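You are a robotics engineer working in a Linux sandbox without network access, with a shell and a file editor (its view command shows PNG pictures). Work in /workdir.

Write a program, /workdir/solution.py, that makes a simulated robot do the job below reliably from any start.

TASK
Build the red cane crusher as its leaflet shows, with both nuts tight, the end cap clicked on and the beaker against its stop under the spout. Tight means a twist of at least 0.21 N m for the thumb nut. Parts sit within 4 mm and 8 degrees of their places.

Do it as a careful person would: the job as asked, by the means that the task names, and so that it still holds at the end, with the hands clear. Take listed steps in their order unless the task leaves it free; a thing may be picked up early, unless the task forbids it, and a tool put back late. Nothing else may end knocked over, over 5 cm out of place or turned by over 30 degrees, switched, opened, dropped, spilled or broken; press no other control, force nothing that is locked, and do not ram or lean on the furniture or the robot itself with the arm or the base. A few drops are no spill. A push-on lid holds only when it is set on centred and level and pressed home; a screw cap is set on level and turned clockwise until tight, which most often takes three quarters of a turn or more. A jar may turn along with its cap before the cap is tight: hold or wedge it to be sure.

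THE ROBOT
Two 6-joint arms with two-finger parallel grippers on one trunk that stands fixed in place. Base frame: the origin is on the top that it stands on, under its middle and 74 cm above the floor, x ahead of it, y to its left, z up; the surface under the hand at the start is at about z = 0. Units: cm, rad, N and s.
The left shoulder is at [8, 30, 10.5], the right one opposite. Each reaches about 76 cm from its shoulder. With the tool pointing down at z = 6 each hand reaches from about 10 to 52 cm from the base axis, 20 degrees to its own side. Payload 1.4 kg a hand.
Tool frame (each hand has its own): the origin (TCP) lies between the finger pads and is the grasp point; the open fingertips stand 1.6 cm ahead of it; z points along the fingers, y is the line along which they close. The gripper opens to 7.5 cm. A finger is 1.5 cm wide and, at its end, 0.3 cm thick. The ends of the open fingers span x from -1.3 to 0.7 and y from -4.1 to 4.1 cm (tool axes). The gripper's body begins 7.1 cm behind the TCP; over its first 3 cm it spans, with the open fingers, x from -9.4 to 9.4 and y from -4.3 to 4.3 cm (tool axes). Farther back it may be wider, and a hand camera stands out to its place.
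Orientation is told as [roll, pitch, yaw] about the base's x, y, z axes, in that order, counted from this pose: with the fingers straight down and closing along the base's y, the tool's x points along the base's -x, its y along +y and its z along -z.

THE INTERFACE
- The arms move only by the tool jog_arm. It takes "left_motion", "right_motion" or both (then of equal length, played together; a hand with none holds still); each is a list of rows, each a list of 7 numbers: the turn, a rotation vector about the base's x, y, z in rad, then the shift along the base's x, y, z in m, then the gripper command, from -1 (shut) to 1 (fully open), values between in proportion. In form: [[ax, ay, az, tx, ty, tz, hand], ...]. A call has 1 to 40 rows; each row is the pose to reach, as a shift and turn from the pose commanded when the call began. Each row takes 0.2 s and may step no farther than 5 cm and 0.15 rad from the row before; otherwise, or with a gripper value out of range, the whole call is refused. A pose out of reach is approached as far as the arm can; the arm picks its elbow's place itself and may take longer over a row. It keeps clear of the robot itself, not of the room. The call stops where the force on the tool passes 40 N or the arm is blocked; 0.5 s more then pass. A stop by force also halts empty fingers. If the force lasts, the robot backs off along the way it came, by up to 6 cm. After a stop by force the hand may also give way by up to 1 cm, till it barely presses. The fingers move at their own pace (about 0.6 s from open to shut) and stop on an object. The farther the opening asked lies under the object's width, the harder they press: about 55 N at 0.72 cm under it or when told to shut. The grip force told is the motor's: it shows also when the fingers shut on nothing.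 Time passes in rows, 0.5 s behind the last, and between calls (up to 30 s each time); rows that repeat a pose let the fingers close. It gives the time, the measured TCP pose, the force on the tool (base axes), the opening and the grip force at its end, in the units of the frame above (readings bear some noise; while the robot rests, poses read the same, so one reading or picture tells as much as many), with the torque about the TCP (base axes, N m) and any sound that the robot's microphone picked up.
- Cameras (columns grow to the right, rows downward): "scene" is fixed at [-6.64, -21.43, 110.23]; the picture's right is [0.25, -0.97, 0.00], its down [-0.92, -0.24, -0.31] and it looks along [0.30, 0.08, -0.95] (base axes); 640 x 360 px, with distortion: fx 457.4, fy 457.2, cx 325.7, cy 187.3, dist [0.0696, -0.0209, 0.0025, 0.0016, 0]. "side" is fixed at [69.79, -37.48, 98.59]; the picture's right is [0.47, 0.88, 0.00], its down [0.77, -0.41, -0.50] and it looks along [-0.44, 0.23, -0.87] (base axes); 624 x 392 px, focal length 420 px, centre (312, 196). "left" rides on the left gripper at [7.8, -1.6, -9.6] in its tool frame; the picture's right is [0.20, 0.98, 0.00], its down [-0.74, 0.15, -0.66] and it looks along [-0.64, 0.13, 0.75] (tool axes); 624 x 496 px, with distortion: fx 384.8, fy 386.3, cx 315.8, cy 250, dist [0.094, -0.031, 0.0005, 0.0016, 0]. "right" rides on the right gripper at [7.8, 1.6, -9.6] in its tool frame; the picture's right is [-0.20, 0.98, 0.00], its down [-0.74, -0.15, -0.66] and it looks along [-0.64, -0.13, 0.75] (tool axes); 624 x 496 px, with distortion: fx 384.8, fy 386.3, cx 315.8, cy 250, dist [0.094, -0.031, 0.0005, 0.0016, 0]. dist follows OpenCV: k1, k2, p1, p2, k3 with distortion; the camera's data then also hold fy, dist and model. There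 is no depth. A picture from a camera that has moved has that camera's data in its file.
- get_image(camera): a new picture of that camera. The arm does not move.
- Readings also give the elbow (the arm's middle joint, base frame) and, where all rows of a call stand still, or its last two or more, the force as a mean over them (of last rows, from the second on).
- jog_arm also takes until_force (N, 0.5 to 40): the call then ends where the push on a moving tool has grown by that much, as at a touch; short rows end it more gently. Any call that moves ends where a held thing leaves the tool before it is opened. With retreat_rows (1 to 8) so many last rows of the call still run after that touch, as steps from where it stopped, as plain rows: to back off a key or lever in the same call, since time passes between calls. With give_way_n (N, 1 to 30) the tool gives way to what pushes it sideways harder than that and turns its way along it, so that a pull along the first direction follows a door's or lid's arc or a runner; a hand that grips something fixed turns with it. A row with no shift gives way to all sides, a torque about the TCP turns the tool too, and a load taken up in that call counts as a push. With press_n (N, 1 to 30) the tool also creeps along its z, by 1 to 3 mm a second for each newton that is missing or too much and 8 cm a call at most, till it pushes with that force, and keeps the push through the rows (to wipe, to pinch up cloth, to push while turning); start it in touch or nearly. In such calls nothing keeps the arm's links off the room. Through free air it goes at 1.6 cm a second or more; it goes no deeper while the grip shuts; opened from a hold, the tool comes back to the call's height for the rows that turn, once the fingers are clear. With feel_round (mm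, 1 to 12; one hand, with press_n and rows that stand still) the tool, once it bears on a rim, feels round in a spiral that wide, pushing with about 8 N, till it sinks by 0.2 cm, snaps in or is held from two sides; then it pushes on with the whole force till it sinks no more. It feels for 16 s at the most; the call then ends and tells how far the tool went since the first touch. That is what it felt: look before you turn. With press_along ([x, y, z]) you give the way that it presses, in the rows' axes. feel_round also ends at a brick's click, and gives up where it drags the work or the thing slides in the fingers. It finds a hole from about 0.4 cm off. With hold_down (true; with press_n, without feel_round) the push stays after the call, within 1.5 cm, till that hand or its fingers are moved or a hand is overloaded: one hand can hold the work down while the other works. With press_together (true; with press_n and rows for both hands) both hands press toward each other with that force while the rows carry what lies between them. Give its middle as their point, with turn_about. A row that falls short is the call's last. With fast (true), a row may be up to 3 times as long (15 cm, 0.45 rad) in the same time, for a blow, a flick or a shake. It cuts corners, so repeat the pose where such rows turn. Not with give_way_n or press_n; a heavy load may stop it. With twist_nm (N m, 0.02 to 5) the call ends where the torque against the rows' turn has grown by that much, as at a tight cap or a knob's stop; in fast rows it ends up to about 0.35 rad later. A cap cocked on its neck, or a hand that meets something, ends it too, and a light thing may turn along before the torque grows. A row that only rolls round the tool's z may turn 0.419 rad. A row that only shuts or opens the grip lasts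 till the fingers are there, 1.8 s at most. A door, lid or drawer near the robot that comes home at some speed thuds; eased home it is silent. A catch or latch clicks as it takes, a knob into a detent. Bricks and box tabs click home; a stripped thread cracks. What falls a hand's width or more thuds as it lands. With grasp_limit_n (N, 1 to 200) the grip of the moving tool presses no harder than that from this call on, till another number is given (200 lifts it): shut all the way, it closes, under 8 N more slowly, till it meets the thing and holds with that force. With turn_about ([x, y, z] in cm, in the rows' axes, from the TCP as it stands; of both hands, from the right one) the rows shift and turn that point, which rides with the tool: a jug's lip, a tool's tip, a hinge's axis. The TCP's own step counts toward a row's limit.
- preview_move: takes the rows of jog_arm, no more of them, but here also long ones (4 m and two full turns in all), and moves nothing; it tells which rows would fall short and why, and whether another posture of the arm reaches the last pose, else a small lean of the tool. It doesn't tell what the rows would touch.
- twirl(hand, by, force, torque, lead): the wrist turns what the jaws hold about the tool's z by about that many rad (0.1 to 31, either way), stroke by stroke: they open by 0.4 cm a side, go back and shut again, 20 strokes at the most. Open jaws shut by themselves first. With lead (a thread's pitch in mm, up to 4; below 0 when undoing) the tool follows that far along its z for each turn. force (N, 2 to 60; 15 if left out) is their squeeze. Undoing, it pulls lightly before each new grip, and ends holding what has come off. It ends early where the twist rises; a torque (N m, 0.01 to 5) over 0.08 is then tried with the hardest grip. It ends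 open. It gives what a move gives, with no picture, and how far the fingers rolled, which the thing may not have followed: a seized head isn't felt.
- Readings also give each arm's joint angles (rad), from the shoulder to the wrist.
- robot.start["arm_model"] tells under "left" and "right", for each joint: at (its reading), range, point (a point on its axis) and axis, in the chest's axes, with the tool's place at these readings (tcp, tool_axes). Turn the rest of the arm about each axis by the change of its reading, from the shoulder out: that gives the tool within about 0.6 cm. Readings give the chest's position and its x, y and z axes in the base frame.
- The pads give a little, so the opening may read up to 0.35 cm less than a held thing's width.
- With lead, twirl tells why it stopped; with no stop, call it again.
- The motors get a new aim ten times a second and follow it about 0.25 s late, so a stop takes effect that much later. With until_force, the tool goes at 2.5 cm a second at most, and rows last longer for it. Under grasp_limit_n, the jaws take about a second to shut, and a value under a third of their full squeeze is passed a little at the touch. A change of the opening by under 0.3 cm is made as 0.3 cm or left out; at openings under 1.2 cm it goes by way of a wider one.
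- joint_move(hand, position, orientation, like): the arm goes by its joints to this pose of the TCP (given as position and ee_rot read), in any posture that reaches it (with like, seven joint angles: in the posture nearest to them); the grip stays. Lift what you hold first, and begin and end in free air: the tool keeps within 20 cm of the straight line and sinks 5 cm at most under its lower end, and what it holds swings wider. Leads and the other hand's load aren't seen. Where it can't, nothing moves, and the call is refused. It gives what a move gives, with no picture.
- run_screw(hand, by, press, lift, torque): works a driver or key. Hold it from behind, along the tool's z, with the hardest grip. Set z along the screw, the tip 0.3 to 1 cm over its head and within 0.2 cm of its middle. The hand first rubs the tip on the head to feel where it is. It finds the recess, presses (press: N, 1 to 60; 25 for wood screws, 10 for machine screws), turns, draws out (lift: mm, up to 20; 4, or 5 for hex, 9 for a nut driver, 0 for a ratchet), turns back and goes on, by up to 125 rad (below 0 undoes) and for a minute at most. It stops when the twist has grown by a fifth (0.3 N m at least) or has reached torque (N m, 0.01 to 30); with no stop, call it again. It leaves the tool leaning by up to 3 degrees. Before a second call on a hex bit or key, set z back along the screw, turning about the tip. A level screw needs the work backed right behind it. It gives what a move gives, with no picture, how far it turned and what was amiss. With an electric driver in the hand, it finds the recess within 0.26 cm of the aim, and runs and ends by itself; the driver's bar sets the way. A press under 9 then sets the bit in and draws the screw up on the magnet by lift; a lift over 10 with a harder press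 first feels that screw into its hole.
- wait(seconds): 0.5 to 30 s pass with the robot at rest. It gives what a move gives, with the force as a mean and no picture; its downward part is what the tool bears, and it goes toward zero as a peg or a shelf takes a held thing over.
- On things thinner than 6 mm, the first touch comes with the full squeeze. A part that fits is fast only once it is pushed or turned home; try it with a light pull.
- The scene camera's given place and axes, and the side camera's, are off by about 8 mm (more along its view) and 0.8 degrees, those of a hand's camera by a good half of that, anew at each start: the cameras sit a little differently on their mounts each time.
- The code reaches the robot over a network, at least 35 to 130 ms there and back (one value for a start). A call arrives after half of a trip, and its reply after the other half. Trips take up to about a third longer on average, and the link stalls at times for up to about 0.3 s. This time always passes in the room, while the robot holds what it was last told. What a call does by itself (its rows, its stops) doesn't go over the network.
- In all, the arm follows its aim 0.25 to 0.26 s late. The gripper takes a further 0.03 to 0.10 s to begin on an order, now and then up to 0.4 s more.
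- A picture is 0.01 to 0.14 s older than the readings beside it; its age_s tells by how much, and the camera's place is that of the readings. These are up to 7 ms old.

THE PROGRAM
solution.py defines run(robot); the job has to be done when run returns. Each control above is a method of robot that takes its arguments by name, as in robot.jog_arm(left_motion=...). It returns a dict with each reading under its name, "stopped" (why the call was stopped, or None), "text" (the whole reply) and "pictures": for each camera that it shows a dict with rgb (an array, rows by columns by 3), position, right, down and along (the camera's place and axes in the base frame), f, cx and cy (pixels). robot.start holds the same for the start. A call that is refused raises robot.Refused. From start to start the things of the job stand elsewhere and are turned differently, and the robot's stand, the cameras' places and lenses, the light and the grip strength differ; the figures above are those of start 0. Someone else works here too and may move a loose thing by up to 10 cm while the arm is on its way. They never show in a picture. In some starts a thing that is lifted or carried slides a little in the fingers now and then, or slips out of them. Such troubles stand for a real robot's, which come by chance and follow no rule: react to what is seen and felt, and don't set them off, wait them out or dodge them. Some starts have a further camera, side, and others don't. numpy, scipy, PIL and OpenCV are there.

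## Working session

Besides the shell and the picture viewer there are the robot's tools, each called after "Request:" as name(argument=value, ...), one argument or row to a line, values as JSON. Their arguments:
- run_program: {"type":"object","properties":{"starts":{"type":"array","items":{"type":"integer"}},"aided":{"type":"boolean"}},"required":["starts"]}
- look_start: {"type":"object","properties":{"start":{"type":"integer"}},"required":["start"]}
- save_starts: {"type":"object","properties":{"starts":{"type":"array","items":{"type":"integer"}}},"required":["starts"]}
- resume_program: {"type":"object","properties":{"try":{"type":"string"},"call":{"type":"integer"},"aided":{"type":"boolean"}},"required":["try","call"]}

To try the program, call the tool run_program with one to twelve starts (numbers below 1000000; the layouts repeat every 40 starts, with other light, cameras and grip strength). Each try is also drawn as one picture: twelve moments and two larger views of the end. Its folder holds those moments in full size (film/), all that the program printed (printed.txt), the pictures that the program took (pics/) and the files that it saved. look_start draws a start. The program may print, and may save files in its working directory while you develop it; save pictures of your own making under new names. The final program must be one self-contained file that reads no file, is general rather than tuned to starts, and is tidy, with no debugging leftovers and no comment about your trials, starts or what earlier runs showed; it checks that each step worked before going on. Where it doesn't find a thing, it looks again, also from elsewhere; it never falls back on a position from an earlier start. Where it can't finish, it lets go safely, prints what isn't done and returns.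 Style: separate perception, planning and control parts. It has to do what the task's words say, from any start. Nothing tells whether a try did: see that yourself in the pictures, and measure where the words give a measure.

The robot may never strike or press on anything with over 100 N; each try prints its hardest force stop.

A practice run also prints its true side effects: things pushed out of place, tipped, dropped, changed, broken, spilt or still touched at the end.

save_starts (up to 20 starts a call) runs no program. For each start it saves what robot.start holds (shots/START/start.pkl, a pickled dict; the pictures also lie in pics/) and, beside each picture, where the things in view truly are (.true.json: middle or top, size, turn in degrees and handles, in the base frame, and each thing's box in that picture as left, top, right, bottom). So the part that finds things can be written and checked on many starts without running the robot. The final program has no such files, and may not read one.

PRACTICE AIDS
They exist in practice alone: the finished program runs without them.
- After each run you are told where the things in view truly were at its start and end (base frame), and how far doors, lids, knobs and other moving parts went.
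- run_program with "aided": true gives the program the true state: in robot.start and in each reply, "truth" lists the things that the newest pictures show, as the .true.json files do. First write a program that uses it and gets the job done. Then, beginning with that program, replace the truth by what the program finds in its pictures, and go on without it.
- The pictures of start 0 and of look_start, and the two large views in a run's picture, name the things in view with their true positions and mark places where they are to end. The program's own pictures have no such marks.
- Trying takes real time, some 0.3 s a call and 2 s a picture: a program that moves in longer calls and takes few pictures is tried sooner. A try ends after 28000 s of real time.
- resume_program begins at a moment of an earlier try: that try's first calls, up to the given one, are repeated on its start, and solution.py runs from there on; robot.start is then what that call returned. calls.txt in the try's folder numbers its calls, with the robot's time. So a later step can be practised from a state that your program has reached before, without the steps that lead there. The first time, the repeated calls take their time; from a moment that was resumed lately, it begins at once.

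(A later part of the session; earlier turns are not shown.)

```bash
cd /workdir; cat > tmp/r1.py <<'E'
exec(open('/workdir/dev/lib.py').read())
rows=[]
for run in glob.glob('/workdir/runs/014_start*'):
    R=pickle.load(open(f'{run}/rec.pkl','rb'))
    for h in HANDS:
        r=[x for x in R if x['hand']==h]
        if len(r)<10: continue
        A=np.array([x['aim'] for x in r]);Q=np.array([x['read'] for x in r]);L=np.array([x['load'] for x in r]);F=np.array([x['f'] for x in r]);Mo=np.array([x['m'] for x in r])
        e=(A-Q)/DEG;mv=np.r_[np.zeros((1,6)),np.diff(A,axis=0)]/DEG
        tl=NOM[h].torques(Q,1.0)-NOM[h].torques(Q)
        J=NOM[h].jacobian(Q,NOM[h].tool(Q)[:,:3,3]);tau=np.einsum('nkj,nk->nj',J,np.c_[Mo,F/100])
        rows.append(np.c_[e,mv,tl,tau,L])
D=np.concatenate(rows);e,mv,tl,tau,L=D[:,:6],D[:,6:12],D[:,12:18],D[:,18:24],D[:,24]
for j in range(6):
    k=(L<0.03)
    out=[]
    for lo,hi in((0.3,1),(1,3),(3,10),(10,200)):
        kk=k&(np.abs(mv[:,j])>lo)&(np.abs(mv[:,j])<hi);x=e[kk,j]*np.sign(mv[kk,j]);out.append('%d: %.2f+-%.2f'%(kk.sum(),np.median(x),1.48*np.median(np.abs(x-np.median(x)))))
    c=np.polyfit(e[:,j]*DEG,tau[:,j],1)
    print(j,out,'tau vs e',c,np.corrcoef(e[:,j],tau[:,j])[0,1].round(2),'res',np.std(tau[:,j]-np.polyval(c,e[:,j]*DEG)).round(2))
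for l in (0.1,0.4,0.6):
    k=L==l;print(l,[ (round(np.sum(-tl[k,j]*e[k,j]*DEG)/np.sum(tl[k,j]**2),4),round(np.sum(tl[k,j]*tau[k,j])/np.sum(tl[k,j]**2),2)) for j in range(1,5)])
E
python3 tmp/r1.py
```

```text
0 ['35: 0.03+-0.13', '41: 0.05+-0.22', '34: 0.01+-0.22', '47: 0.02+-0.25'] tau vs e [-39.63  -0.06] -0.27 res 0.48
1 ['34: 0.10+-0.23', '69: 0.13+-0.25', '42: 0.13+-0.20', '41: -0.01+-0.20'] tau vs e [-108.44   -0.11] -0.46 res 0.99
2 ['30: 0.09+-0.33', '40: 0.12+-0.20', '83: 0.10+-0.28', '45: 0.02+-0.27'] tau vs e [-91.32  -0.1 ] -0.48 res 1.03
3 ['23: 0.09+-0.26', '24: 0.29+-0.30', '105: 0.27+-0.30', '56: 0.27+-0.24'] tau vs e [-8.81 -0.1 ] -0.29 res 0.46
4 ['56: 0.11+-0.25', '28: 0.25+-0.25', '27: 0.21+-0.25', '33: 0.34+-0.20'] tau vs e [-11.12  -0.01] -0.83 res 0.12
5 ['32: 0.20+-0.21', '50: 0.38+-0.28', '32: 0.31+-0.22', '47: 0.30+-0.26'] tau vs e [-3.09  0.  ] -0.29 res 0.06
0.1 [(np.float64(0.0004), np.float64(-0.1)), (np.float64(-0.0006), np.float64(-0.22)), (np.float64(0.0043), np.float64(-0.32)), (np.float64(-0.0024), np.float64(0.12))]
0.4 [(np.float64(0.0005), np.float64(-0.04)), (np.float64(-0.0011), np.float64(-0.21)), (np.float64(-0.0093), np.float64(-0.54)), (np.float64(0.0236), np.float64(0.21))]
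0.6 [(np.float64(0.0008), np.float64(0.26)), (np.float64(0.0005), np.float64(0.24)), (np.float64(0.032), np.float64(0.25)), (np.float64(0.0296), np.float64(0.34))]
```

```bash
cd /workdir; ./lg.sh 014_start19 3 4 '^slide'; grep LEG runs/014_start3/log.txt | sed -n 4,6p; ls runs/014_start19/v*; df -h /workdir | tail -1; du -sh runs
```

```text
LEG 3 long roll left 75.0 (0, 0, 9.6) False
sighted long roll [-0.72 0.06 0.37] 111 0.63
sighted long roll [-0.21 0. 0.27] 127 0.52
at grasp [0.04 0.01 -0.14]
closed long roll -0.1 43.7
hold (np.float64(0.09351444990115497), np.float64(82.64040607055745)) [0.78 0.44 -0.54 0.13 -0.14 -0.]
measure [('bas', 'l', 0.38, 14.58), ('lon', 'l', 0.23, 89.92)] bias [-0.21 -0.18 -0.12 -0.06 -0.03 0.15]
off [0.36 -0.17 4.39] tilt [-0.26 -0.34] yaw 119.53 in tool [9.52 -0.07 3.23]
peck 1.5 [0.09 -0.05 0.79] [-0.4, -0.1, -2.5] 1.11
== checkpoint 71 in3 t=120 cpu=6
 ! 73 jog_arm [('heard', 'thud')]
plan short roll 0.6 0.5
LEG 3 long roll left -60.0 (0, 0, 6.4) False
LEG 4 short roll left 37.5 (0, 0, 6.4) False
LEG 5 short roll left 37.5 (0, 0, 6.4) False
runs/014_start19/v001_bus.jpg
runs/014_start19/v002_bus.jpg
runs/014_start19/v003_bus.jpg
runs/014_start19/v004_lon.jpg
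runs/014_start19/v005_sho.jpg
runs/014_start19/v006_sho.jpg
runs/014_start19/v007_sle.jpg
runs/014_start19/v008_sle.jpg
runs/014_start19/v009_sle.jpg
/dev/vda        252G  2.8G   79G   4% /
1.1G	runs
```

```bash
cd /workdir; python3 -c "
import cv2,numpy as np,pickle,glob
m=pickle.load(open('runs/014_start19/meta.pkl','rb'));f=[x for x in sorted(glob.glob('runs/014_start19/pics/*.png')) if '/000' not in x]
print([(x['n'],x['cam']) for x in m[12:16]],f[12:16])
I=[cv2.resize(cv2.imread(x)[::-1,::-1],(500,397)) for x in f[12:16]];cv2.imwrite('tmp/a.png',np.vstack([np.hstack(I[:2]),np.hstack(I[2:])]))"
```

```text
[(58, 'left'), (60, 'left'), (65, 'left'), (69, 'left')] ['runs/014_start19/pics/073_left.png', 'runs/014_start19/pics/075_left.png', 'runs/014_start19/pics/081_left.png', 'runs/014_start19/pics/086_left.png']
```

View /workdir/tmp/a.png

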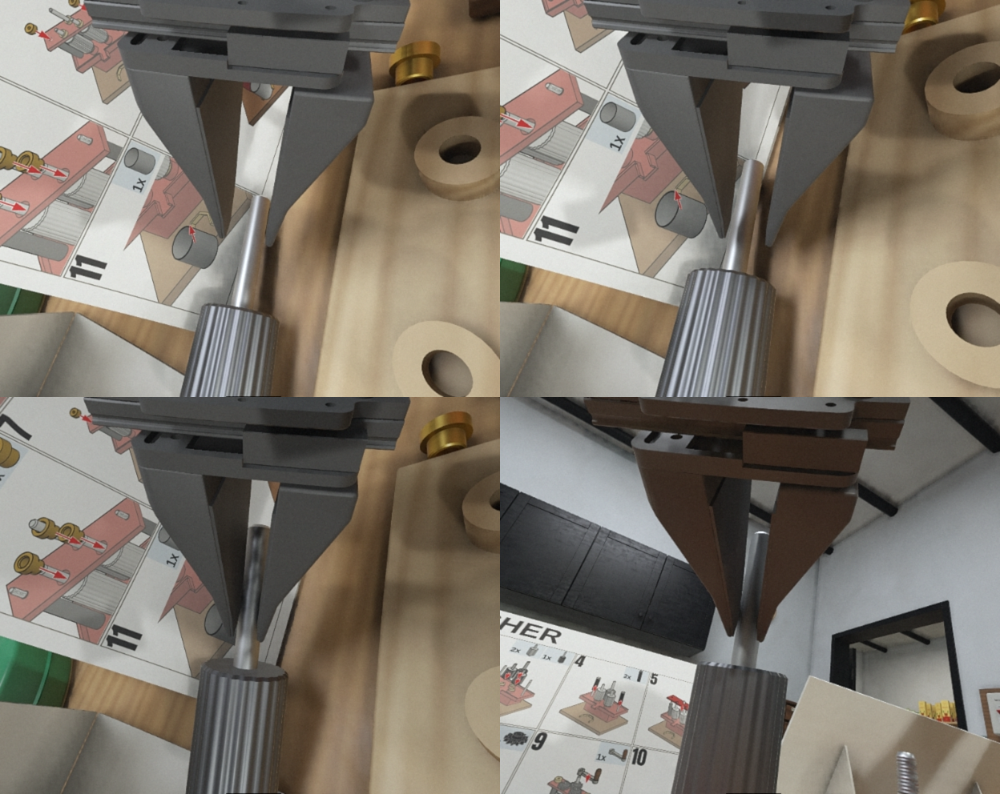

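```bash
cd /workdir; cp -r src bak/src_ctx5a; python3 - <<'E'
import re
def sub(f,a,b,n=1):
    s=open(f).read();assert a in s,(f,a);open(f,'w').write(s.replace(a,b) if n==0 else s.replace(a,b,n))
c='src/c_shape.py'
sub(c,"((90, 90),), 0.6)","((90, 90),), 0.3)",0)
sub(c,"((0, 0), (90, 90)), 0.1)\nPLATE","((0, 0), (90, 90)), 0.03)\nPLATE")
sub(c,"turns=2)], mass=0.4)","turns=2)],\n             mass=0.17)")
sub(c,"((0, 0), (30, 0), (90, 90)), 0.1)","((0, 0), (30, 0), (90, 90)), 0.03)")
sub(c,"effort=6.0)], mass=0.15)","effort=6.0)], mass=0.06)")
sub(c,"(103, 90)), 0.05)\nGEAR","(103, 90)))\nGEAR")
sub(c,"(90, 90)), 0.05)\nTILE","(90, 90)))\nTILE")
sub(c,"""        self.balls = np.concatenate([_balls_of(solid) for solid in self.shape.rough])
""","""        self.balls = np.concatenate([_balls_of(solid) for solid in self.shape.rough])
        self.centre = np.average([s.at[:3, 3] for s in self.shape.rough], 0, [s.half.prod() for s in self.shape.rough])
""")
sub(c,"Grip((0, 0, 9.6), 1.18, 0.4, effort=0.3)]","Grip((0, 0, 9.3), 1.18, 0.0, effort=0.3)]")
sub(c,'''    """A part's place in the base's frame. On its way down it enters or passes something at each of the heights in
    `gates`, and it falls the last `drop` on its own. `shaft` is the seat of the roll over whose shaft it goes."""''','''    """A part's place in the base's frame, to which it comes from the direction `out`. On its way it enters or passes
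    something at each of the distances in `gates`, and it falls the last `drop` on its own. `shaft` is the seat of the
    roll over whose shaft it goes.\"\"\"''')
sub(c,'''    shaft: "Seat" = None
''','''    shaft: "Seat" = None
    out: tuple = (0, 0, 1)
''')
sub(c,"Seat(BEAKER, (0, -5.65, BASE_TOP), (0.8,))])","Seat(BEAKER, (0, -5.6, BASE_TOP + 0.1), (1.3,), out=(0, -0.995, 0.1))])")
d='src/i_drive.py'
sub(d,"STIFFNESS = np.array([80.0, 80.0, 80.0, 20.0, 10.0, 10.0])","STIFFNESS = np.array([110.0, 110.0, 110.0, 10.0, 10.0, 10.0])\n    LAG = np.array([0.05, 0.1, 0.1, 0.28, 0.25, 0.3]) * DEG")
sub(d,"""        self.trim = {hand: np.zeros(6) for hand in HANDS}
""","""        self.lead = {hand: np.zeros(6) for hand in HANDS}
        self.push = {hand: np.zeros(3) for hand in HANDS}
""")
s=open(d).read()
a=s.index("    def droop");b=s.index("    def tool(")
s=s[:a]+'''    def give(self, hand, q):
        """By how much the load and the push keep the joints from their aims."""
        arm = self.arms[hand]
        pushing = self.push[hand] @ arm.jacobian(q, arm.tool(q)[..., :3, 3])[..., 3:, :] / 100
        return (arm.torques(q, self.load[hand]) - arm.torques(q) - pushing) / self.STIFFNESS

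    def relax(self, hand):
        """Aims the arm where it is, so that it neither bears nor presses on anything."""
        q = self.joints(hand)
        self.load[hand], self.push[hand] = 0.0, np.zeros(3)
        self.play(hand, [q] * 2)

'''+s[b:]
s=s.replace('''        postures, self.wish[hand] = np.array(postures), postures[-1]
        aims = self.arms[hand].read_joints(postures, self.load[hand]) - self.droop(hand, postures)
''','''        postures = np.array(postures)
        aims = self.arms[hand].read_joints(postures, self.load[hand]) - self.give(hand, postures)
        for aim, step in zip(aims, np.diff(postures, axis=0, prepend=[self.wish[hand]])):
            self.lead[hand] = np.clip(self.lead[hand] + step, -self.LAG, self.LAG)
            aim += self.lead[hand]
        self.wish[hand] = postures[-1]
''').replace("        self.steady(hand)\n","")
s=s.replace("    def aimed(self, hand):\n        return self.wish[hand]\n\n","").replace("self.aimed(hand)","self.wish[hand]")
open(d,'w').write(s)
j='src/j_hands.py'
sub(j,"            drive.steady(hand)\n","");sub(j,"        drive.steady(hand)\n","")
sub(j,"14.0 if drive.load[hand] > 0.3","14.0 if drive.load[hand] > 0.1")
sub(j,'''    def approach(''','''    def withdraw(self, hand, gap=1.5):
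        self.drive.follow(hand, self.space(hand).way_out(self.drive.joints(hand), gap, self.rng), 7.0)

    def approach(''')
sub(j,"self.held[hand], self.width = part, drive.opening(hand)","self.held[hand] = part")
p='src/h_plan.py'
sub(p,'''    def efforts(self, at, rises):
        """For each hand and grip, the effort of each hold on the part in a pose."""
        found = {}
''','''    def strains(self, at):
        """For each hand and grip, the torque (N m) with which the part's weight turns it in each hold."""
        levers = {grip: np.cross(carry(at, self.kind.centre) - carry(at, grip.point), Z) for grip in self.kind.grips}
        return {(hand, grip): 0.098 * self.kind.mass * np.abs((at @ holds_for(self.kind, grip)[0])[..., :3, 1] @ levers[grip])
                for hand, grip in self.spaces}

    def efforts(self, at, shifts):
        """For each hand and grip, the effort of each hold on the part in a pose, and when shifted from there."""
        found, strains = {}, self.strains(at)
''')
sub(p,'''            lever = carry(at, self.kind.shape.middle) - carry(at, grip.point)
            strain = self.kind.mass * np.abs(np.cross(lever, Z) @ tools[possible][:, :3, 1].T)
            found[hand, grip] = np.full(possible.shape, np.inf)
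            found[hand, grip][possible] = posture_efforts(space, tools[possible], rises) + grip.effort / 2 + strain
''','''            found[hand, grip] = np.where(possible, grip.effort / 2 + 15 * strains[hand, grip], np.inf)
            found[hand, grip][possible] += posture_efforts(space, tools[possible], shifts)
''')
sub(p,'''def posture_efforts(space, tools, rises):
    """How awkward it is to take tool poses, and those so much above them; infinite where it cannot be done."""
    q = np.array([space.arm.joints_for(shifted(tools, rise * Z)) for rise in rises])
''','''def posture_efforts(space, tools, shifts):
    """How awkward it is to take tool poses, each at all the shifts; infinite where it cannot be done."""
    q = np.array([space.arm.joints_for(shifted(tools, shift)) for shift in shifts])
''')
sub(p,'''    with np.errstate(divide="ignore"):
        efforts = 0.08 / np.maximum(room, 0) + 0.7 * np.exp(-gaps / 0.4) + 0.6 * (1 + tools[:, 2, 2]) + 0.5 * stretch ** 2
''','''    blind = ramp(tools[:, 2, :3] @ space.arm.mount()[:3, 2], -0.45, 0.0)
    efforts = (0.08 / np.maximum(room, 0.01) + 0.7 * np.exp(-gaps / 0.4) + 0.6 * (1 + tools[:, 2, 2]) + 0.5 * stretch ** 2
               + 1.5 * blind)
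''')
s=open(p).read()
a=s.index("    def first_leg");b=s.index("        for (hand, grip), efforts in taking.items():")
s=s[:a]+'''    def first_leg(self, seat):
        start = levelled(self.kind, self.part.frame.world())
        taking = self.efforts(start, (0 * Z, 2.5 * Z))
        direct = self._merged(self.efforts(self.scene.base.frame.at @ pose(seat.place), way_in(self.scene, seat)))
        take = self._merged(taking)
        if np.isinf(take).all() or np.isinf(direct).all():
            raise Trouble(f"no hand can take the {self.kind.name} " + ("there" if np.isinf(direct).all() else "up"))
        onward = direct + np.where(self._merged(self.strains(start)) > MOST_STRAIN, np.inf, 0)
        rests, via = [None], np.zeros(len(onward), int)
        if (take + onward).min() > take.min() + direct.min() + LEG_EFFORT + 1.5:
            rests, puts, takes = zip((None, onward + np.inf, onward + np.inf), *self._rests())
            puts, takes, later = np.array(puts), np.array(takes), direct
            for _ in range(3):
                by_rest = puts + (takes + later).min(1, keepdims=True) + LEG_EFFORT
                later = np.minimum(later, by_rest.min(0))
            via = np.where(by_rest.min(0) < onward, by_rest.argmin(0), 0)
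            onward = np.minimum(onward, by_rest.min(0))
        best = int(np.argmin(take + onward))
        if np.isinf(take[best] + onward[best]):
            raise Trouble(f"no way to bring the {self.kind.name} to its seat")
        log("plan", self.kind.name, round(take[best], 1), round(onward[best], 1))
        rest = rests[via[best]]
'''+s[b:]
s=s.replace("self.efforts(let_go, (0.1,))","self.efforts(let_go, [0.1 * Z])").replace("self.efforts(lying, (0.1,)))\n","self.efforts(lying, [0.1 * Z]))\n                    take = np.where(self._merged(self.strains(lying)) > MOST_STRAIN, np.inf, take)\n")
s=s.replace("LEG_EFFORT = 3.0\n","LEG_EFFORT = 3.0\nMOST_STRAIN = 0.07\n")
s=s.replace('''@dataclass
class Leg:''','''def way_in(scene, seat):
    """The shifts from a seat at which its part is let go, is half way, and waits before the first gate."""
    out = scene.base.frame.at[:3, :3] @ seat.out
    return np.outer((seat.drop, (seat.drop + seat.gates[0]) / 2, seat.gates[0] + 0.8), out)


@dataclass
class Leg:''')
a=s.index("def side_view")
s=s[:a]+'''def side_view(space, lens, worker, points, eye, screens, present, rng):
    """A posture from which an arm's camera sees points well, across the line of sight from another eye; or None."""
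    middle = points.mean(0)
    q = np.r_[[present], view_postures(space, middle[None], (14, 42), rng, 150)]
    merits = []
    for posture in q:
        picture = imagined(space, lens, posture, worker)
        near = points + 1.2 * unit(picture.eye() - points)
        seen = picture.shows(near, 50, 0.1)
        seen[seen] = unhidden(near[seen], picture.eye(), screens)
        ray = picture.eye() - middle
        across = norm(np.cross(unit(ray), unit(eye - middle))) * ramp(unit(ray)[2], -0.1, 0.3)
        merits.append(seen.mean() ** 2 * (0.2 + across) / max(norm(ray), 18))
    merits[0] *= 1.4 * (space.clearance(present)[0] > 1.5)
    log("side view", np.max(merits) * 18, int(np.argmax(merits)))
    return q[np.argmax(merits)] if max(merits) > 0.002 else None


def best_pose(arm, solids, in_tool, opening, poses, shifts):
    """The one of a held part's poses that the arm takes with the least effort, also when shifted from there."""
    space = Space(arm, hand_balls(arm.hand, min(opening + 0.6, FULL_OPENING)), solids)
    for short in (0.0, 0.15, 0.3):
        efforts = posture_efforts(space, poses @ inverse(in_tool), [shifts[0] + short * unit(shifts[-1]), *shifts[1:]])
        if np.isfinite(efforts).any():
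            return poses[efforts.argmin()]
    raise Trouble(f"the {arm.hand} hand cannot bring the part there as it holds it")
'''
open(p,'w').write(s)
E
cat > src/k_work.py <<'E'
def find_in_hand(part, picture, mount):
    """Fits a held part's pose to its hand's picture; it may have slid and swung between the pads. Tells how well the
    two then agree."""
    shape, before, pads = part.kind.shape, part.frame.at, inverse(mount)
    part.frame.parent, kept, picture.frame.cov = picture.frame, picture.frame.cov, None

    def settled(start, reaches):
        part.frame.at = start
        for some in (reaches, (2.5, 2, 1.6)):
            outlines = [Outline(picture, shape, part.frame)]
            settle(outlines, {part.frame: start}, some, keep=False)
        return agreement(outlines)[0], part.frame.at

    fit, at = settled(before, (6, 3, 3))
    if fit < 0.6:
        steps, camera = np.arange(-1.0, 1.01, 0.1), picture.frame.at
        shifts = lattice(steps, [0], steps) @ (camera @ pads)[:3, :3].T
        swings = [turn_about(carry(pads, 0.7 * Z), rot_about(pads[:3, 1], angle)) for angle in np.arange(-45, 46, 3) * DEG]
        found = sorted((seek(shape, camera @ swing @ before, [picture], shifts) for swing in swings), key=lambda f: -f[0])
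        for _, start in found[:4]:
            other_fit, other = settled(inverse(camera) @ start, (3, 3))
            if other_fit > fit + 0.1:
                fit, at = other_fit, other
    part.frame.at, picture.frame.cov = at, kept
    log("hold", round(fit, 2), step_between(mount @ before, mount @ at) * [57, 57, 57, 1, 1, 1])
    return fit


def find_crusher(scene, pictures, held=None):
    """Settles the cameras, the crusher with its parts and a held part on pictures. Tells for each part how well it
    agrees with them, and how much of its edges they show."""
    scene.base.frame.cov = doubt(np.array([0.02, 0.02, 0.3]) * DEG, (0.1, 0.1, 0.01))
    loose = [held] if held else []
    things = [scene.base] + loose + [part for part in scene.parts if part.seat]
    priors = {each.frame: each.frame.at for each in pictures + things}
    for picture in pictures:
        picture.frame.cov = doubt(0.5 * DEG, 0.2)
    for reaches in ((14,), (5, 3, 3), (2.5, 2, 1.6)):
        outlines = {}
        for thing in things[:None if reaches[0] < 10 else 1 + len(loose)]:
            screens = scene.screens([thing]) + [s for part in loose if part is not thing for s in part.screens()]
            outlines[thing] = [Outline(picture, thing.kind.shape, thing.frame, screens) for picture in pictures
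                               if picture.faces(thing.middle(), thing.kind.shape.size)]
        settle(sum(outlines.values(), []), priors, reaches, keep=False)
    log("measure", *[f"{t.kind.name[:3]}{o.picture.hand[0]} %.2f/%d" % agreement([o]) for t in things[:1 + len(loose)] for o in outlines[t]],
        "bias", *[step_between(priors[p.frame], p.frame.at) * [57, 57, 57, 1, 1, 1] for p in pictures])
    snap(sum(outlines.values(), []), things[1 if held else -1])
    return {thing: agreement(outlines[thing]) for thing in things}


class Worker(Hands):
    """Takes parts up and fits them, guided by the hands' cameras."""

    def sighted(self, part, pictures, span):
        """Corrects a loose part's pose by fresh pictures. Tells how well it then agrees with them."""
        shape, screens = part.kind.shape, self.scene.screens([part])
        steps = np.arange(-span, span + 0.01, 0.06)
        at = seek(shape, part.frame.world(), pictures[-1:], lattice(steps, steps, [0]), screens)[1]
        flat = abs(at[2, 2]) > 0.997
        cov = doubt(np.array([1, 1, 5] if flat else [4, 4, 5]) * DEG, (0.4, 0.4, 0.15))
        weight, fit, frame = refine(shape, at, pictures, screens, cov, (3, 3, 3, 2.5, 2, 1.6))
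        log("sighted", part.kind.name, carry(frame.at, shape.middle) - part.middle(), round(weight), fit)
        if fit > 0.5:
            part.frame = frame
        return fit

    def pick(self, part, leg):
        hand, drive = leg.hand, self.drive
        grasp = part.frame.world() @ leg.hold
        opening, back = self.approach(hand, part, leg.grip, grasp)
        self.go(hand, self.arms[hand].joints_for(shifted(grasp, back)), opening)
        for share, span in ((0.3, 1.0), (0.0, 0.3)):
            before = part.frame.world()
            if self.sighted(part, [drive.picture(hand)], span) < 0.5:
                raise Trouble(f"the {part.kind.name} is not where it was")
            grasp = follows(part.kind, before, part.frame.world(), leg.grip.point) @ grasp
            drive.reach(hand, shifted(grasp, share * back))
        log("at grasp", step_between(drive.tool(hand), grasp)[3:])
        self.close_on(hand, part, leg.grip)
        drive.lift(hand, 2.5, part.kind.mass)

    def check_hold(self, hand):
        """Finds the held part's pose in the fingers; returns the picture that told it."""
        picture = self.drive.picture(hand)
        find_in_hand(self.held[hand], picture, self.arms[hand].mount())
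        return picture

    def put(self, hand, rest):
        """Sets the held part down on the table."""
        drive, arm, kind = self.drive, self.arms[hand], self.held[hand].kind
        self.check_hold(hand)
        turns = np.zeros(1) if kind.fold == 1 else np.arange(72) * np.pi / 36
        tool = best_pose(arm, self.scene.solids(), self.in_tool(hand), drive.opening(hand), rest[0] @ spin(turns),
                         (0.1 * Z, 2.5 * Z)) @ inverse(self.in_tool(hand))
        self.go(hand, arm.joints_for(shifted(tool, 2.5 * Z)))
        drive.reach(hand, shifted(tool, -0.25 * Z), 3.0)
        log("put", step_between(tool, drive.tool(hand))[3:])
        part = self.let_go(hand, 0.5)
        drive.play(hand, [drive.wish[hand]] * 4)
        part.frame.at = rest[1]
        return part


class Fitting:
    """Brings the part that a hand holds into its seat, while the other hand's camera watches."""

    def __init__(self, worker, hand, seat):
        self.worker, self.hand, self.seat = worker, hand, seat
        self.drive, self.scene, self.arm, self.part = worker.drive, worker.scene, worker.arms[hand], worker.held[hand]
        self.out = self.scene.base.frame.at[:3, :3] @ seat.out
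        self.seated, self.watched = None, False

    def mesh_turn(self, at):
        """The least turn with which a gear in a pose meshes with the gear on the long shaft."""
        mate = next((part for part in self.scene.parts if part.kind is GEAR and part.seat
                     and part.seat.shaft is ROLL_SEATS[0]), None)
        if mate is None or self.seat.kind is not GEAR:
            return 0.0
        between = np.arctan2(*(at[:3, 3] - mate.middle())[1::-1])
        return wrap(2 * between - yaw_of(mate.frame.world()) - yaw_of(at) + np.pi / 12, np.pi / 6)

    def posture(self, distance):
        return self.arm.joints_for(shifted(self.seated, distance * self.out))

    def arrive(self):
        """Takes the part to where it waits before the first gate, and the other camera to a view of it."""
        worker, hand, seat = self.worker, self.hand, self.seat
        worker.check_hold(hand)
        turns = np.zeros(1) if seat.kind.fold == 1 else np.arange(48) * np.pi / 24
        poses = self.scene.base.frame.at @ pose(seat.place) @ spin(turns)
        poses = poses @ spin(np.array([self.mesh_turn(at) for at in poses]))
        at = best_pose(self.arm, self.scene.solids(), worker.in_tool(hand), self.drive.opening(hand), poses,
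                       way_in(self.scene, seat))
        self.seated = at @ inverse(worker.in_tool(hand))
        worker.go(hand, worker.space(hand).way_out(self.posture(seat.gates[0] + 0.8), 0.7, worker.rng)[-1])
        self.watch(at)

    def watch(self, at):
        worker, hand, other, seat = self.worker, self.hand, OTHER[self.hand], self.seat
        postures = [self.drive.joints(hand), self.posture(seat.gates[0] / 2), self.posture(seat.drop)]
        middles, radii = (np.concatenate(each) for each in zip(*[worker.balls(hand, q) for q in postures]))
        space = Space(worker.arms[other], hand_balls(other, FULL_OPENING), self.scene.solids(), (middles, radii + 1))
        places = [(x, 0, 0) for x, _ in STUDS] if seat.kind is PLATE else heading(np.arange(4) * np.pi / 2) * 0.7
        points = np.concatenate([carry(at, places) + (gate + more) * self.out
                                 for gate, more in ((seat.gates[0], 0.8), (seat.gates[0], 0.0), (seat.gates[-1], 0.0))])
        eye = carry(self.drive.tool(hand), self.arm.mount()[:3, 3])
        q = side_view(space, self.drive.lenses[other], self.drive.balls(hand), points, eye, self.scene.screens(),
                      self.drive.joints(other), worker.rng)
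        self.watched = q is not None
        if self.watched and travel_between(q, self.drive.joints(other)) > 0.02:
            worker.go(other, q, FULL_OPENING, tidy=False)

    def measure(self, gate):
        """Finds in fresh pictures the tool's pose, as the arm's model has it, in which the part is seated."""
        part, seat, base = self.part, self.seat, self.scene.base
        pictures = [self.worker.check_hold(self.hand)] + [self.drive.picture(OTHER[self.hand])] * 0
        if self.watched:
            pictures.append(self.drive.picture(OTHER[self.hand]))
        modelled = pictures[0].frame.at
        found = find_crusher(self.scene, pictures, part)
        into_model = modelled @ inverse(pictures[0].frame.at)
        goal = base.frame.at @ pose(seat.place)
        if seat.shaft and gate == seat.gates[0]:
            top = seat.place[2] + gate - seat.shaft.place[2]
            goal = shifted(goal, (carry(self.scene.fitted(seat.shaft).frame.world(), top * Z) - goal[:3, 3]) * [1, 1, 0])
        at = inverse(goal) @ part.frame.world()
        log("off", at[:3, 3], "tilt", at[:2, 2] / DEG, "yaw", yaw_of(at) / DEG)
        move = follows(part.kind, part.frame.world(), goal, (0, 0, 0))
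        move = turn_about(goal[:3, 3], rot_about(Z, self.mesh_turn(move @ part.frame.world()))) @ move
        self.seated = into_model @ move @ inverse(into_model) @ self.drive.tool(self.hand)

    def offset(self):
        """How far the part has still to go along its way, and its shift across the way."""
        origin = self.worker.in_tool(self.hand)[:3, 3]
        offset = carry(self.drive.tool(self.hand), origin) - carry(self.seated, origin)
        return offset @ self.out, offset - (offset @ self.out) * self.out

    def slide(self, distance):
        """Moves the part on to a distance from its seat, a short way at a time, till something stops it."""
        while True:
            aim = max(distance, self.offset()[0] - 1.8)
            self.drive.reach(self.hand, shifted(self.seated, aim * self.out), 3.5)
            log("slide", aim, *self.offset(), self.drive.readings[self.hand + "_ft_force"])
            if aim == distance or self.offset()[0] > aim + 1.0:
                return

    def enter(self, gate):
        """Gets the part past one of its seat's gates."""
        drive, hand, seat, trim = self.drive, self.hand, self.seat, np.zeros(3)
        first = gate == seat.gates[0]
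        if not first:
            self.slide(gate + 0.5)
        for attempt in range(12):
            if attempt % 2 == 0 and (first or attempt or seat.kind in (GEAR, PLATE)):
                self.measure(gate)
            top = next((h for h in (1.2, 0.9, 0.6) if self.arm.room(self.posture(gate + h)) > 0.02), 0.4)
            top, low = gate + min(top, 1.2 if first else 0.6), max(gate - 0.85, seat.drop - 0.3)
            up = drive.line(hand, shifted(self.seated, trim + top * self.out), step=0.7)
            down = drive.line(hand, shifted(self.seated, trim + low * self.out), self.arm.tool(up[-1]), 0.5)
            drive.play(hand, [*up, up[-1], *down])
            left, aside = self.offset()
            log("peck", gate, left, aside, drive.readings[hand + "_ft_force"], drive.opening(hand))
            if left < gate - 0.35:
                return
            trim -= 0.5 * aside
        raise Trouble(f"the {seat.kind.name} does not go in")

    def insert(self):
        self.arrive()
        for gate in self.seat.gates:
            self.enter(gate)
        self.slide(self.seat.drop - 0.35)

    def release(self):
        part, base = self.worker.let_go(self.hand), self.scene.base
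        at = pose(self.seat.place) @ spin(yaw_of(inverse(base.frame.at) @ part.frame.at))
        part.frame, part.seat = Frame(at, doubt(np.array([2, 2, 3]) * DEG, (0.15, 0.15, 0.3)), base.frame), self.seat
        self.worker.withdraw(self.hand)
        self.scene.parts.remove(part), self.scene.parts.append(part)
        found = find_crusher(self.scene, [self.drive.picture(hand) for hand in HANDS])
        log("VERIFY", part.kind.name, *found[part], step_between(at, part.frame.at) * [57, 57, 57, 1, 1, 1])
        part.frame.at = pose(self.seat.place) @ spin(yaw_of(part.frame.at))
        part.frame.cov = doubt(np.array([0.5, 0.5, 3]) * DEG, 0.05)
E
sed -i 's/ + \[self.drive.picture(OTHER\[self.hand\])\] \* 0//' src/k_work.py
python3 - <<'E'
s=open('/workdir/dev/devrun.py').read()
s=s.replace('''def snap(outlines,name,centre=None,half=5.):
    """drawn outlines, one panel a picture"""
    ims=[]
''','''def snap(outlines,part):
    """drawn outlines, one panel a picture"""
    ims=[];name=part.kind.name[:3];centre=part.middle() if part.kind in(PLATE,CRANK) else part.frame.world()[:3,3];half=max(4.5,min(12,1.2*part.kind.shape.size))
''').replace("for k in('aim','trim','asked'","for k in('aim','lead','push','asked'").replace("NPIC[0]+=1;cv2.imwrite","NPIC[0]+=1;devlog('  v%03d'%NPIC[0]);ims and cv2.imwrite")
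open('/workdir/dev/devrun.py','w').write(s)
E
cat > tmp/e2.py <<'E'
def do_seat(W,robot,k):
    S=W.scene;seat=SEATS[k]
    while True:
        for part in sorted([p for p in S.parts if p.kind is seat.kind and not p.seat],key=lambda p:norm(p.middle()-S.base.middle())-99*p.frame.at[2,2]):
            try: leg=Handling(W.arms,S,part).first_leg(seat);break
            except Trouble as e: log(e)
        else: raise Trouble('no plan %d'%k)
        h=leg.hand;log('LEG',k,seat.kind.name,h,np.arctan2(-leg.hold[2,0],-leg.hold[2,2])/DEG,leg.grip.point,leg.rest is not None)
        W.pick(part,leg)
        if leg.rest is None: break
        W.put(h,leg.rest)
    F=Fitting(W,h,seat)
    if seat.kind is NUT: F.arrive();F.measure(seat.gates[0]);W.seated=F.seated;save_state(W,robot,'nut%d'%k);raise Trouble('at nut')
    F.insert();F.release();save_state(W,robot,'done%d'%k)
def run(robot):
    robot=Spy(robot);W=Worker(robot);d=W.drive;record(d);s=dev_setup(robot,W)
    try:
        for k in range(13): do_seat(W,robot,k)
    except Trouble as e: print(k,e)
E
./mk.sh tmp/e2.py; python3 - <<'E'
import pickle,collections
for s in (3,8,12,15,16,18,19,21,23,30,34,37):
    d=pickle.load(open(f'/workdir/tmp/scene{s}.pkl','rb'));c=collections.Counter(n for n,a in d['parts']);print(s,len(d['parts']),[(n,round(float(a[2,2]),2)) for n,a in d['parts'] if a[2,2]<.99],{k:c[k] for k in('thumb nut','gear','crank','end cap','beaker','top plate')})
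E
```

```text
3 19 [('gear', 0.91), ('crank', 0.24), ('long roll', 0.0), ('bush', 0.36)] {'thumb nut': 1, 'gear': 3, 'crank': 1, 'end cap': 1, 'beaker': 1, 'top plate': 1}
8 20 [('short roll', -0.02), ('gear', -0.66), ('gear', 0.93)] {'thumb nut': 2, 'gear': 4, 'crank': 0, 'end cap': 1, 'beaker': 1, 'top plate': 1}
12 19 [('bush', -1.0), ('gear', 0.92), ('long roll', 0.02)] {'thumb nut': 2, 'gear': 2, 'crank': 1, 'end cap': 1, 'beaker': 1, 'top plate': 1}
15 17 [('bush', -1.0), ('short roll', 0.01), ('bush', 0.33), ('long roll', 0.0)] {'thumb nut': 2, 'gear': 2, 'crank': 0, 'end cap': 0, 'beaker': 1, 'top plate': 1}
16 18 [('bush', -1.0), ('bush', -1.0), ('short roll', 0.01), ('bush', 0.0), ('short roll', -0.14)] {'thumb nut': 1, 'gear': 3, 'crank': 0, 'end cap': 1, 'beaker': 1, 'top plate': 1}
18 19 [('gear', 0.93), ('bush', 0.21), ('short roll', 0.0)] {'thumb nut': 2, 'gear': 2, 'crank': 1, 'end cap': 1, 'beaker': 1, 'top plate': 1}
19 20 [('bush', -1.0), ('gear', 0.89), ('gear', 0.9), ('long roll', -0.07), ('bush', 0.26)] {'thumb nut': 2, 'gear': 3, 'crank': 1, 'end cap': 1, 'beaker': 1, 'top plate': 1}
21 20 [('gear', 0.93), ('bush', -1.0), ('bush', -1.0), ('bush', -0.99)] {'thumb nut': 2, 'gear': 3, 'crank': 1, 'end cap': 1, 'beaker': 1, 'top plate': 1}
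23 20 [('end cap', -1.0), ('bush', -1.0), ('short roll', -0.03), ('bush', 0.0), ('short roll', 0.0)] {'thumb nut': 2, 'gear': 3, 'crank': 1, 'end cap': 1, 'beaker': 1, 'top plate': 1}
30 20 [('bush', -1.0), ('short roll', 0.02), ('long roll', -0.01), ('gear', 0.94), ('gear', 0.88), ('short roll', 0.18)] {'thumb nut': 1, 'gear': 3, 'crank': 1, 'end cap': 1, 'beaker': 1, 'top plate': 1}
34 19 [('short roll', -0.22), ('long roll', 0.03)] {'thumb nut': 1, 'gear': 3, 'crank': 1, 'end cap': 1, 'beaker': 1, 'top plate': 1}
37 20 [('bush', -1.0), ('thumb nut', 0.47), ('short roll', -0.01)] {'thumb nut': 2, 'gear': 3, 'crank': 1, 'end cap': 1, 'beaker': 1, 'top plate': 1}
```

Request:
run_program(
  starts=[3,18,21,34],
  aided=true,
)

```text
start 3: the program ran to its end; ended at 382 s after 200 calls; force stops 0; side effects: none; picture: runs/015_start3/film.png
truly, at the start (base frame, cm): crusher base middle [28.2, 4.1, 9.3], turned -91.0 degrees; juice beaker middle [27.0, 30.5, 3.6], turned 79.0 degrees; brass bush middle [28.0, 46.3, 2.1], turned 34.0 degrees; brass bush middle [41.1, 32.7, 2.2], turned -24.0 degrees; brass bush middle [26.3, 22.7, 2.1], turned 54.0 degrees; brass bush middle [16.1, 43.6, 2.1], turned 161.0 degrees; brass bush middle [16.4, 27.6, 2.1], turned -100.0 degrees; brass bush middle [16.2, 37.5, 2.1], turned -53.0 degrees; long roll middle [47.5, 35.2, 2.2], turned -175.0 degrees; short roll middle [29.7, 39.3, 6.9], turned -37.0 degrees; short roll middle [35.0, 22.0, 6.9], turned -114.0 degrees; spacer sleeve middle [33.5, -32.7, 5.4], turned -90.0 degrees; spacer sleeve middle [33.5, -38.5, 5.4], turned -90.0 degrees; top plate middle [41.0, -27.5, 2.6], turned -90.0 degrees; gear middle [27.9, -33.8, 2.2], turned 95.0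 degrees; gear middle [27.0, -26.5, 2.2], turned -90.0 degrees
truly, at the end (base frame, cm): crusher base middle [28.2, 4.1, 9.3], turned -91.0 degrees; juice beaker middle [27.0, 30.5, 3.6], turned 79.0 degrees; brass bush middle [28.0, 46.3, 2.1], turned 34.0 degrees; brass bush middle [41.1, 32.7, 2.2], turned -24.0 degrees; brass bush middle [33.1, 4.0, 9.1], turned 65.0 degrees; brass bush middle [16.1, 43.6, 2.1], turned 161.0 degrees; brass bush middle [29.7, 1.0, 9.1], turned 61.0 degrees; brass bush middle [29.8, 7.3, 9.1], turned 179.0 degrees; long roll middle [33.1, 4.0, 15.6], turned -120.0 degrees; short roll middle [29.8, 7.3, 14.1], turned -99.0 degrees; short roll middle [29.8, 1.0, 14.1], turned -134.0 degrees; spacer sleeve middle [31.6, 12.3, 12.2], turned -10.0 degrees; spacer sleeve middle [31.3, -4.0, 12.2], turned -39.0 degrees; top plate middle [43.3, -30.6, 2.6], turned -97.0 degrees; gear middle [27.9, -33.8, 2.2], turned 95.0 degrees; gear middle [27.0, -26.5, 2.2], turned -90.0 degrees
8 the right arm stopped on its way (stopped in row 6 (right hand): the held thing left the tool; the commanded pose is now the measured one)

start 18: the program ran to its end; ended at 108 s after 61 calls; force stops 0; side effects: crush bush1 is still touched; crush base is still touched; picture: runs/015_start18/film.png
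truly, at the start (base frame, cm): crusher base middle [26.7, -15.6, 9.3], turned -25.0 degrees; juice beaker middle [28.4, 2.4, 3.6], turned 85.0 degrees; brass bush middle [34.2, 25.6, 2.1], turned 70.0 degrees; brass bush middle [19.2, 19.3, 2.1], turned 138.0 degrees; brass bush middle [17.9, 24.1, 2.1], turned 125.0 degrees; brass bush middle [34.9, 13.5, 2.1], turned -21.0 degrees; brass bush middle [44.5, -1.5, 1.1], turned 165.0 degrees; brass bush middle [21.1, 2.7, 2.1], turned -77.0 degrees; long roll middle [35.1, 6.5, 8.4], turned 9.0 degrees; short roll middle [54.1, 22.8, 2.4], turned -86.0 degrees; short roll middle [20.3, 11.3, 6.9], turned 78.0 degrees; spacer sleeve middle [31.7, -53.0, 5.4], turned -92.0 degrees; spacer sleeve middle [31.5, -58.8, 5.4], turned -92.0 degrees; top plate middle [39.3, -48.1, 2.6], turned -92.0 degrees; gear middle [39.3, -33.0, 1.9], turned -4.0 degrees; gear middle [25.6, -53.1, 2.2], turned -138.0 degrees
truly, at the end (base frame, cm): crusher base middle [28.2, -17.9, 9.3], turned -15.0 degrees; juice beaker middle [28.4, 2.4, 3.6], turned 85.0 degrees; brass bush middle [34.2, 25.6, 2.1], turned 70.0 degrees; brass bush middle [20.7, -11.1, 10.4], turned 42.0 degrees; brass bush middle [17.9, 24.1, 2.1], turned 125.0 degrees; brass bush middle [31.6, -17.2, 9.1], turned -22.0 degrees; brass bush middle [44.5, -1.5, 1.1], turned 165.0 degrees; brass bush middle [29.5, -13.3, 9.1], turned -85.0 degrees; long roll middle [35.1, 6.5, 8.4], turned 9.0 degrees; short roll middle [54.1, 22.8, 2.4], turned -86.0 degrees; short roll middle [20.3, 11.3, 6.9], turned 78.0 degrees; spacer sleeve middle [31.7, -53.0, 5.4], turned -92.0 degrees; spacer sleeve middle [31.5, -58.8, 5.4], turned -92.0 degrees; top plate middle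 [39.3, -48.1, 2.6], turned -92.0 degrees; gear middle [39.3, -33.0, 1.9], turned -4.0 degrees; gear middle [25.6, -53.1, 2.2], turned -138.0 degrees
2 the left arm cannot reach along its line

start 21: the program ran to its end; ended at 239 s after 137 calls; force stops 0; side effects: crush roll1 is still touched; picture: runs/015_start21/film.png
truly, at the start (base frame, cm): crusher base middle [30.0, -7.0, 9.3], turned -90.0 degrees; juice beaker middle [42.1, 18.6, 3.6], turned -72.0 degrees; brass bush middle [18.8, 18.2, 2.1], turned 75.0 degrees; brass bush middle [41.0, 28.8, 2.1], turned -151.0 degrees; brass bush middle [18.7, 41.5, 0.9], turned -150.0 degrees; brass bush middle [13.3, 29.1, 0.9], turned -116.0 degrees; brass bush middle [17.9, 10.0, 2.1], turned 65.0 degrees; brass bush middle [49.1, 27.4, 1.0], turned 120.0 degrees; long roll middle [39.8, 9.7, 8.4], turned -70.0 degrees; short roll middle [31.0, 21.0, 6.9], turned -116.0 degrees; short roll middle [37.8, 35.9, 6.9], turned -55.0 degrees; spacer sleeve middle [31.4, -46.3, 5.4], turned -100.0 degrees; spacer sleeve middle [30.4, -52.0, 5.4], turned -100.0 degrees; top plate middle [39.6, -42.4, 2.6], turned -100.0 degrees; gear middle [17.6, -24.1, 1.9], turned 131.0 degrees; gear middle [26.0, -39.0, 2.2], turned -100.0 degrees
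truly, at the end (base frame, cm): crusher base middle [27.3, -8.2, 9.3], turned -79.0 degrees; juice beaker middle [42.1, 18.6, 3.6], turned -72.0 degrees; brass bush middle [29.4, -11.0, 9.1], turned 31.0 degrees; brass bush middle [30.8, -5.2, 8.9], turned -155.0 degrees; brass bush middle [18.7, 41.5, 0.9], turned -150.0 degrees; brass bush middle [13.3, 29.1, 0.9], turned -116.0 degrees; brass bush middle [32.2, -7.4, 9.1], turned 56.0 degrees; brass bush middle [49.1, 27.4, 1.0], turned 120.0 degrees; long roll middle [42.2, -7.2, 2.2], turned 94.0 degrees; short roll middle [30.8, -10.0, 15.0], turned -159.0 degrees; short roll middle [37.8, 35.9, 6.9], turned -55.0 degrees; spacer sleeve middle [31.4, -46.3, 5.4], turned -100.0 degrees; spacer sleeve middle [30.4, -52.0, 5.4], turned -100.0 degrees; top plate middle [39.6, -42.4, 2.6], turned -100.0 degrees; gear middle [17.6, -24.1, 1.9], turned 131.0 degrees; gear middle [26.0, -39.0, 2.2], turned -100.0 degrees
4 the short roll does not go in

start 34: the program ran to its end; ended at 214 s after 123 calls; force stops 0; side effects: none; picture: runs/015_start34/film.png
truly, at the start (base frame, cm): crusher base middle [26.5, -6.7, 9.3], turned 90.0 degrees; juice beaker middle [25.0, 11.5, 3.6], turned -138.0 degrees; brass bush middle [37.4, 18.0, 2.1], turned 143.0 degrees; brass bush middle [29.5, 22.1, 2.1], turned 152.0 degrees; brass bush middle [17.7, 12.1, 2.1], turned 12.0 degrees; brass bush middle [30.8, 31.3, 2.1], turned 73.0 degrees; brass bush middle [20.9, 22.9, 2.1], turned 122.0 degrees; brass bush middle [32.3, 15.1, 2.1], turned -175.0 degrees; long roll middle [33.8, 33.1, 3.3], turned 33.0 degrees; short roll middle [35.1, 41.4, 2.5], turned -159.0 degrees; short roll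 middle [42.5, 10.6, 6.9], turned -47.0 degrees; spacer sleeve middle [33.0, -43.0, 5.4], turned -88.0 degrees; spacer sleeve middle [33.1, -48.8, 5.4], turned -88.0 degrees; top plate middle [40.3, -37.5, 2.6], turned -88.0 degrees; gear middle [19.6, -51.4, 2.2], turned 79.0 degrees; gear middle [26.3, -37.0, 2.2], turned -88.0 degrees
truly, at the end (base frame, cm): crusher base middle [26.5, -6.7, 9.3], turned 90.0 degrees; juice beaker middle [24.2, 18.0, 3.6], turned -138.0 degrees; brass bush middle [24.9, -9.8, 9.1], turned 127.0 degrees; brass bush middle [29.5, 22.1, 2.1], turned 152.0 degrees; brass bush middle [21.6, -6.8, 9.1], turned 55.0 degrees; brass bush middle [30.8, 31.3, 2.1], turned 73.0 degrees; brass bush middle [20.9, 22.9, 2.1], turned 122.0 degrees; brass bush middle [24.9, -3.5, 9.1], turned -173.0 degrees; long roll middle [21.5, -6.8, 15.6], turned -101.0 degrees; short roll middle [23.3, 41.4, 2.1], turned -90.0 degrees; short roll middle [24.9, -3.5, 14.1], turned -62.0 degrees; spacer sleeve middle [33.0, -43.0, 5.4], turned -88.0 degrees; spacer sleeve middle [33.1, -48.8, 5.4], turned -88.0 degrees; top plate middle [40.3, -37.5, 2.6], turned -88.0 degrees; gear middle [19.6, -51.4, 2.2], turned 79.0 degrees; gear middle [26.3, -37.0, 2.2], turned -88.0 degrees
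5 the short roll is not where it was
```

```bash
cd /workdir; ./lg.sh 015_start18 1 3 '^slide|^sighted|^plan' 150; echo; ./lg.sh 015_start21 2 4 '^slide|^sighted|^plan' 150 | head -50
```

```text
LEG 1 bush right 22.5 (0, 0, 1.4) False
at grasp [-0.02 0.13 0.18]
closed bush -0.12 48.0
hold 0.74 [-0.07 -0.34 0.03 -0.04 -0.03 -0.02]
side view 0.82 150
hold 0.69 [-0.02 0.52 0.01 0.04 0.02 -0.04]
measure basr 0.36/636 basl 0.65/742 busr 0.69/92 busl 0.50/36 bias [0.03 0.03 -0.14 -0.06 0.05 0.03] [-0.07 -0.11 -0.02 0. -0.07 -0.04]
 v003
off [-0.15 -0.16 1.97] tilt [0.27 0.44] yaw 14.63
peck 1.1 0.33 [-0.03 0.01 -0.] [1.1, 0.2, 7.2] 2.38
measure basl 0.64/726 basr 0.46/803 bias [0.16 -0.28 0.09 -0.05 -0.17 0.03] [0.1 -0.04 -0.02 0. 0.14 -0.07]
 v004
VERIFY bush 0.72 144.37 [0.41 -0.31 -0.02 -0.01 0.01 0.1]
== checkpoint 45 done1 t=74 cpu=6
LEG 2 bush left 22.5 (0, 0, 1.4) False
at grasp [-0.02 -0.02 0.01]
closed bush -0.3 52.1
hold 0.79 [0.12 -0.05 -0.05 0.01 0.06 -0.04]
side view 0.0 0
hold 0.74 [-0.01 0. 0. 0.02 0.01 -0.03]
measure basl 0.57/812 busl 0.74/94 bias [-0.13 -0.5 -0.09 -0.01 0.05 -0.25]
 v005
off [-7.85 4.3 4.9] tilt [-4.57 -5.14] yaw -63.93
peck 1.1 0.97 [-3.27 5.39 -0.] [-7.2, 7.1, 24.9] 2.2
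peck 1.1 0.92 [-2.99 1.73 0.] [-11.3, 2.2, 21.1] 2.2
hold 0.65 [0.16 -5.61 -0.05 0.16 -0.03 -0.03]
measure basl 0.13/845 busl 0.61/75 bias [0.39 0.79 -0.27 -0.09 0.06 -0.3]
 v006
off [-3.99 0.3 0.68] tilt [9.46 1.15] yaw -65.0

LEG 2 bush left 22.5 (0, 0, 1.4) False
at grasp [0.01 0.15 -0.02]
closed bush -0.29 52.1
hold 0.77 [-0.05 -0.79 0.02 0.02 0.11 -0.01]
side view 0.88 68
hold 0.69 [0.07 0.3 -0.03 0.02 -0.01 0.]
measure basl 0.64/469 basr 0.69/879 busl 0.69/96 busr 0.00/0 bias [0.02 0. -0.08 -0.11 -0.07 0.05] [0.08 0.08 -0.1 0.16 0.06 -0.02]
 v005
off [-7.08 6.11 5.72] tilt [-2. 7.97] yaw 96.28
peck 1.1 2.23 [3.61 3.22 0.] [11.6, 13.7, 24.4] 2.21
peck 1.1 1.73 [0.04 3.02 0.] [8.0, 13.7, 26.1] 2.21
hold 0.25 [0.02 0.02 -0.01 -0.01 -0.01 0.01]
measure basl 0.07/812 basr 0.20/823 busl 0.37/100 busr 0.03/14 bias [-0.39 -0.97 0.78 0.15 0.26 0.53] [0.42 -1.05 0.08 0.08 0.12 0.33]
 v006
off [-3.6 0.46 2.47] tilt [9.37 -6.31] yaw 96.33
peck 1.1 1.26 [-1.69 -2.89 -0.] [-1.0, 1.7, 17.0] 2.21
peck 1.1 1.38 [-0.92 -1.74 -0.] [-1.2, 1.1, 17.9] 2.21
hold 0.63 [-0.26 9.62 0.13 0.19 -0.02 -0.21]
measure basl 0.07/758 basr 0.11/811 busl 0.63/92 busr -0.00/34 bias [-0.16 -0.24 0.17 0.04 0.02 0.04] [0.39 -0.65 0.02 -0.01 0.03 0.]
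 v007
off [1.88 -1.43 0.85] tilt [5.97 7.18] yaw 96.5
peck 1.1 0.42 [-0.56 -0.9 -0.] [0.2, 0.0, 0.2] 2.21
measure basl 0.13/800 basr 0.13/836 bias [-0.43 -0.86 0.3 0.09 0.06 0.21] [0.65 -0.52 0.6 -0.17 0.15 0.17]
 v008
VERIFY bush 0.18 126.54 [-0.68 0.55 -0. 0.13 -0.03 -0.01]
== checkpoint 75 done2 t=116 cpu=9
LEG 3 long roll right -22.5 (0, 0, 6.4) False
at grasp [-0.05 -0.04 -0.]
closed long roll -0.02 50.8
hold 0.58 [0.13 0.61 0.05 -0.06 -0.04 0.12]
side view 0.6 36
hold 0.62 [0.44 -0.86 0.18 -0. 0.01 -0.15]
measure basr 0.15/687 basl 0.15/806 lonr 0.63/182 lonl 0.73/77 bias [-0.42 -1.02 -0.25 0.46 0.43 0.32] [0.53 -0.64 0.5 0.14 0.13 0.08]
 v009
off [-0.35 0.37 3.99] tilt [1.19 -0.66] yaw -45.25
peck 1.5 0.98 [0.06 0.15 0.] [1.4, 1.8, -1.0] 4.26
measure basl 0.21/789 basr 0.14/681 bias [0.03 -0.91 1.52 0.26 0.26 0.13] [-0.56 -0.59 -0.23 0.24 -0.02 -0.11]
 v010
VERIFY long roll 0.07 285.64 [-0.54 -0.15 0. -0.09 -0.03 0.05]
== checkpoint 99 done3 t=169 cpu=13
```

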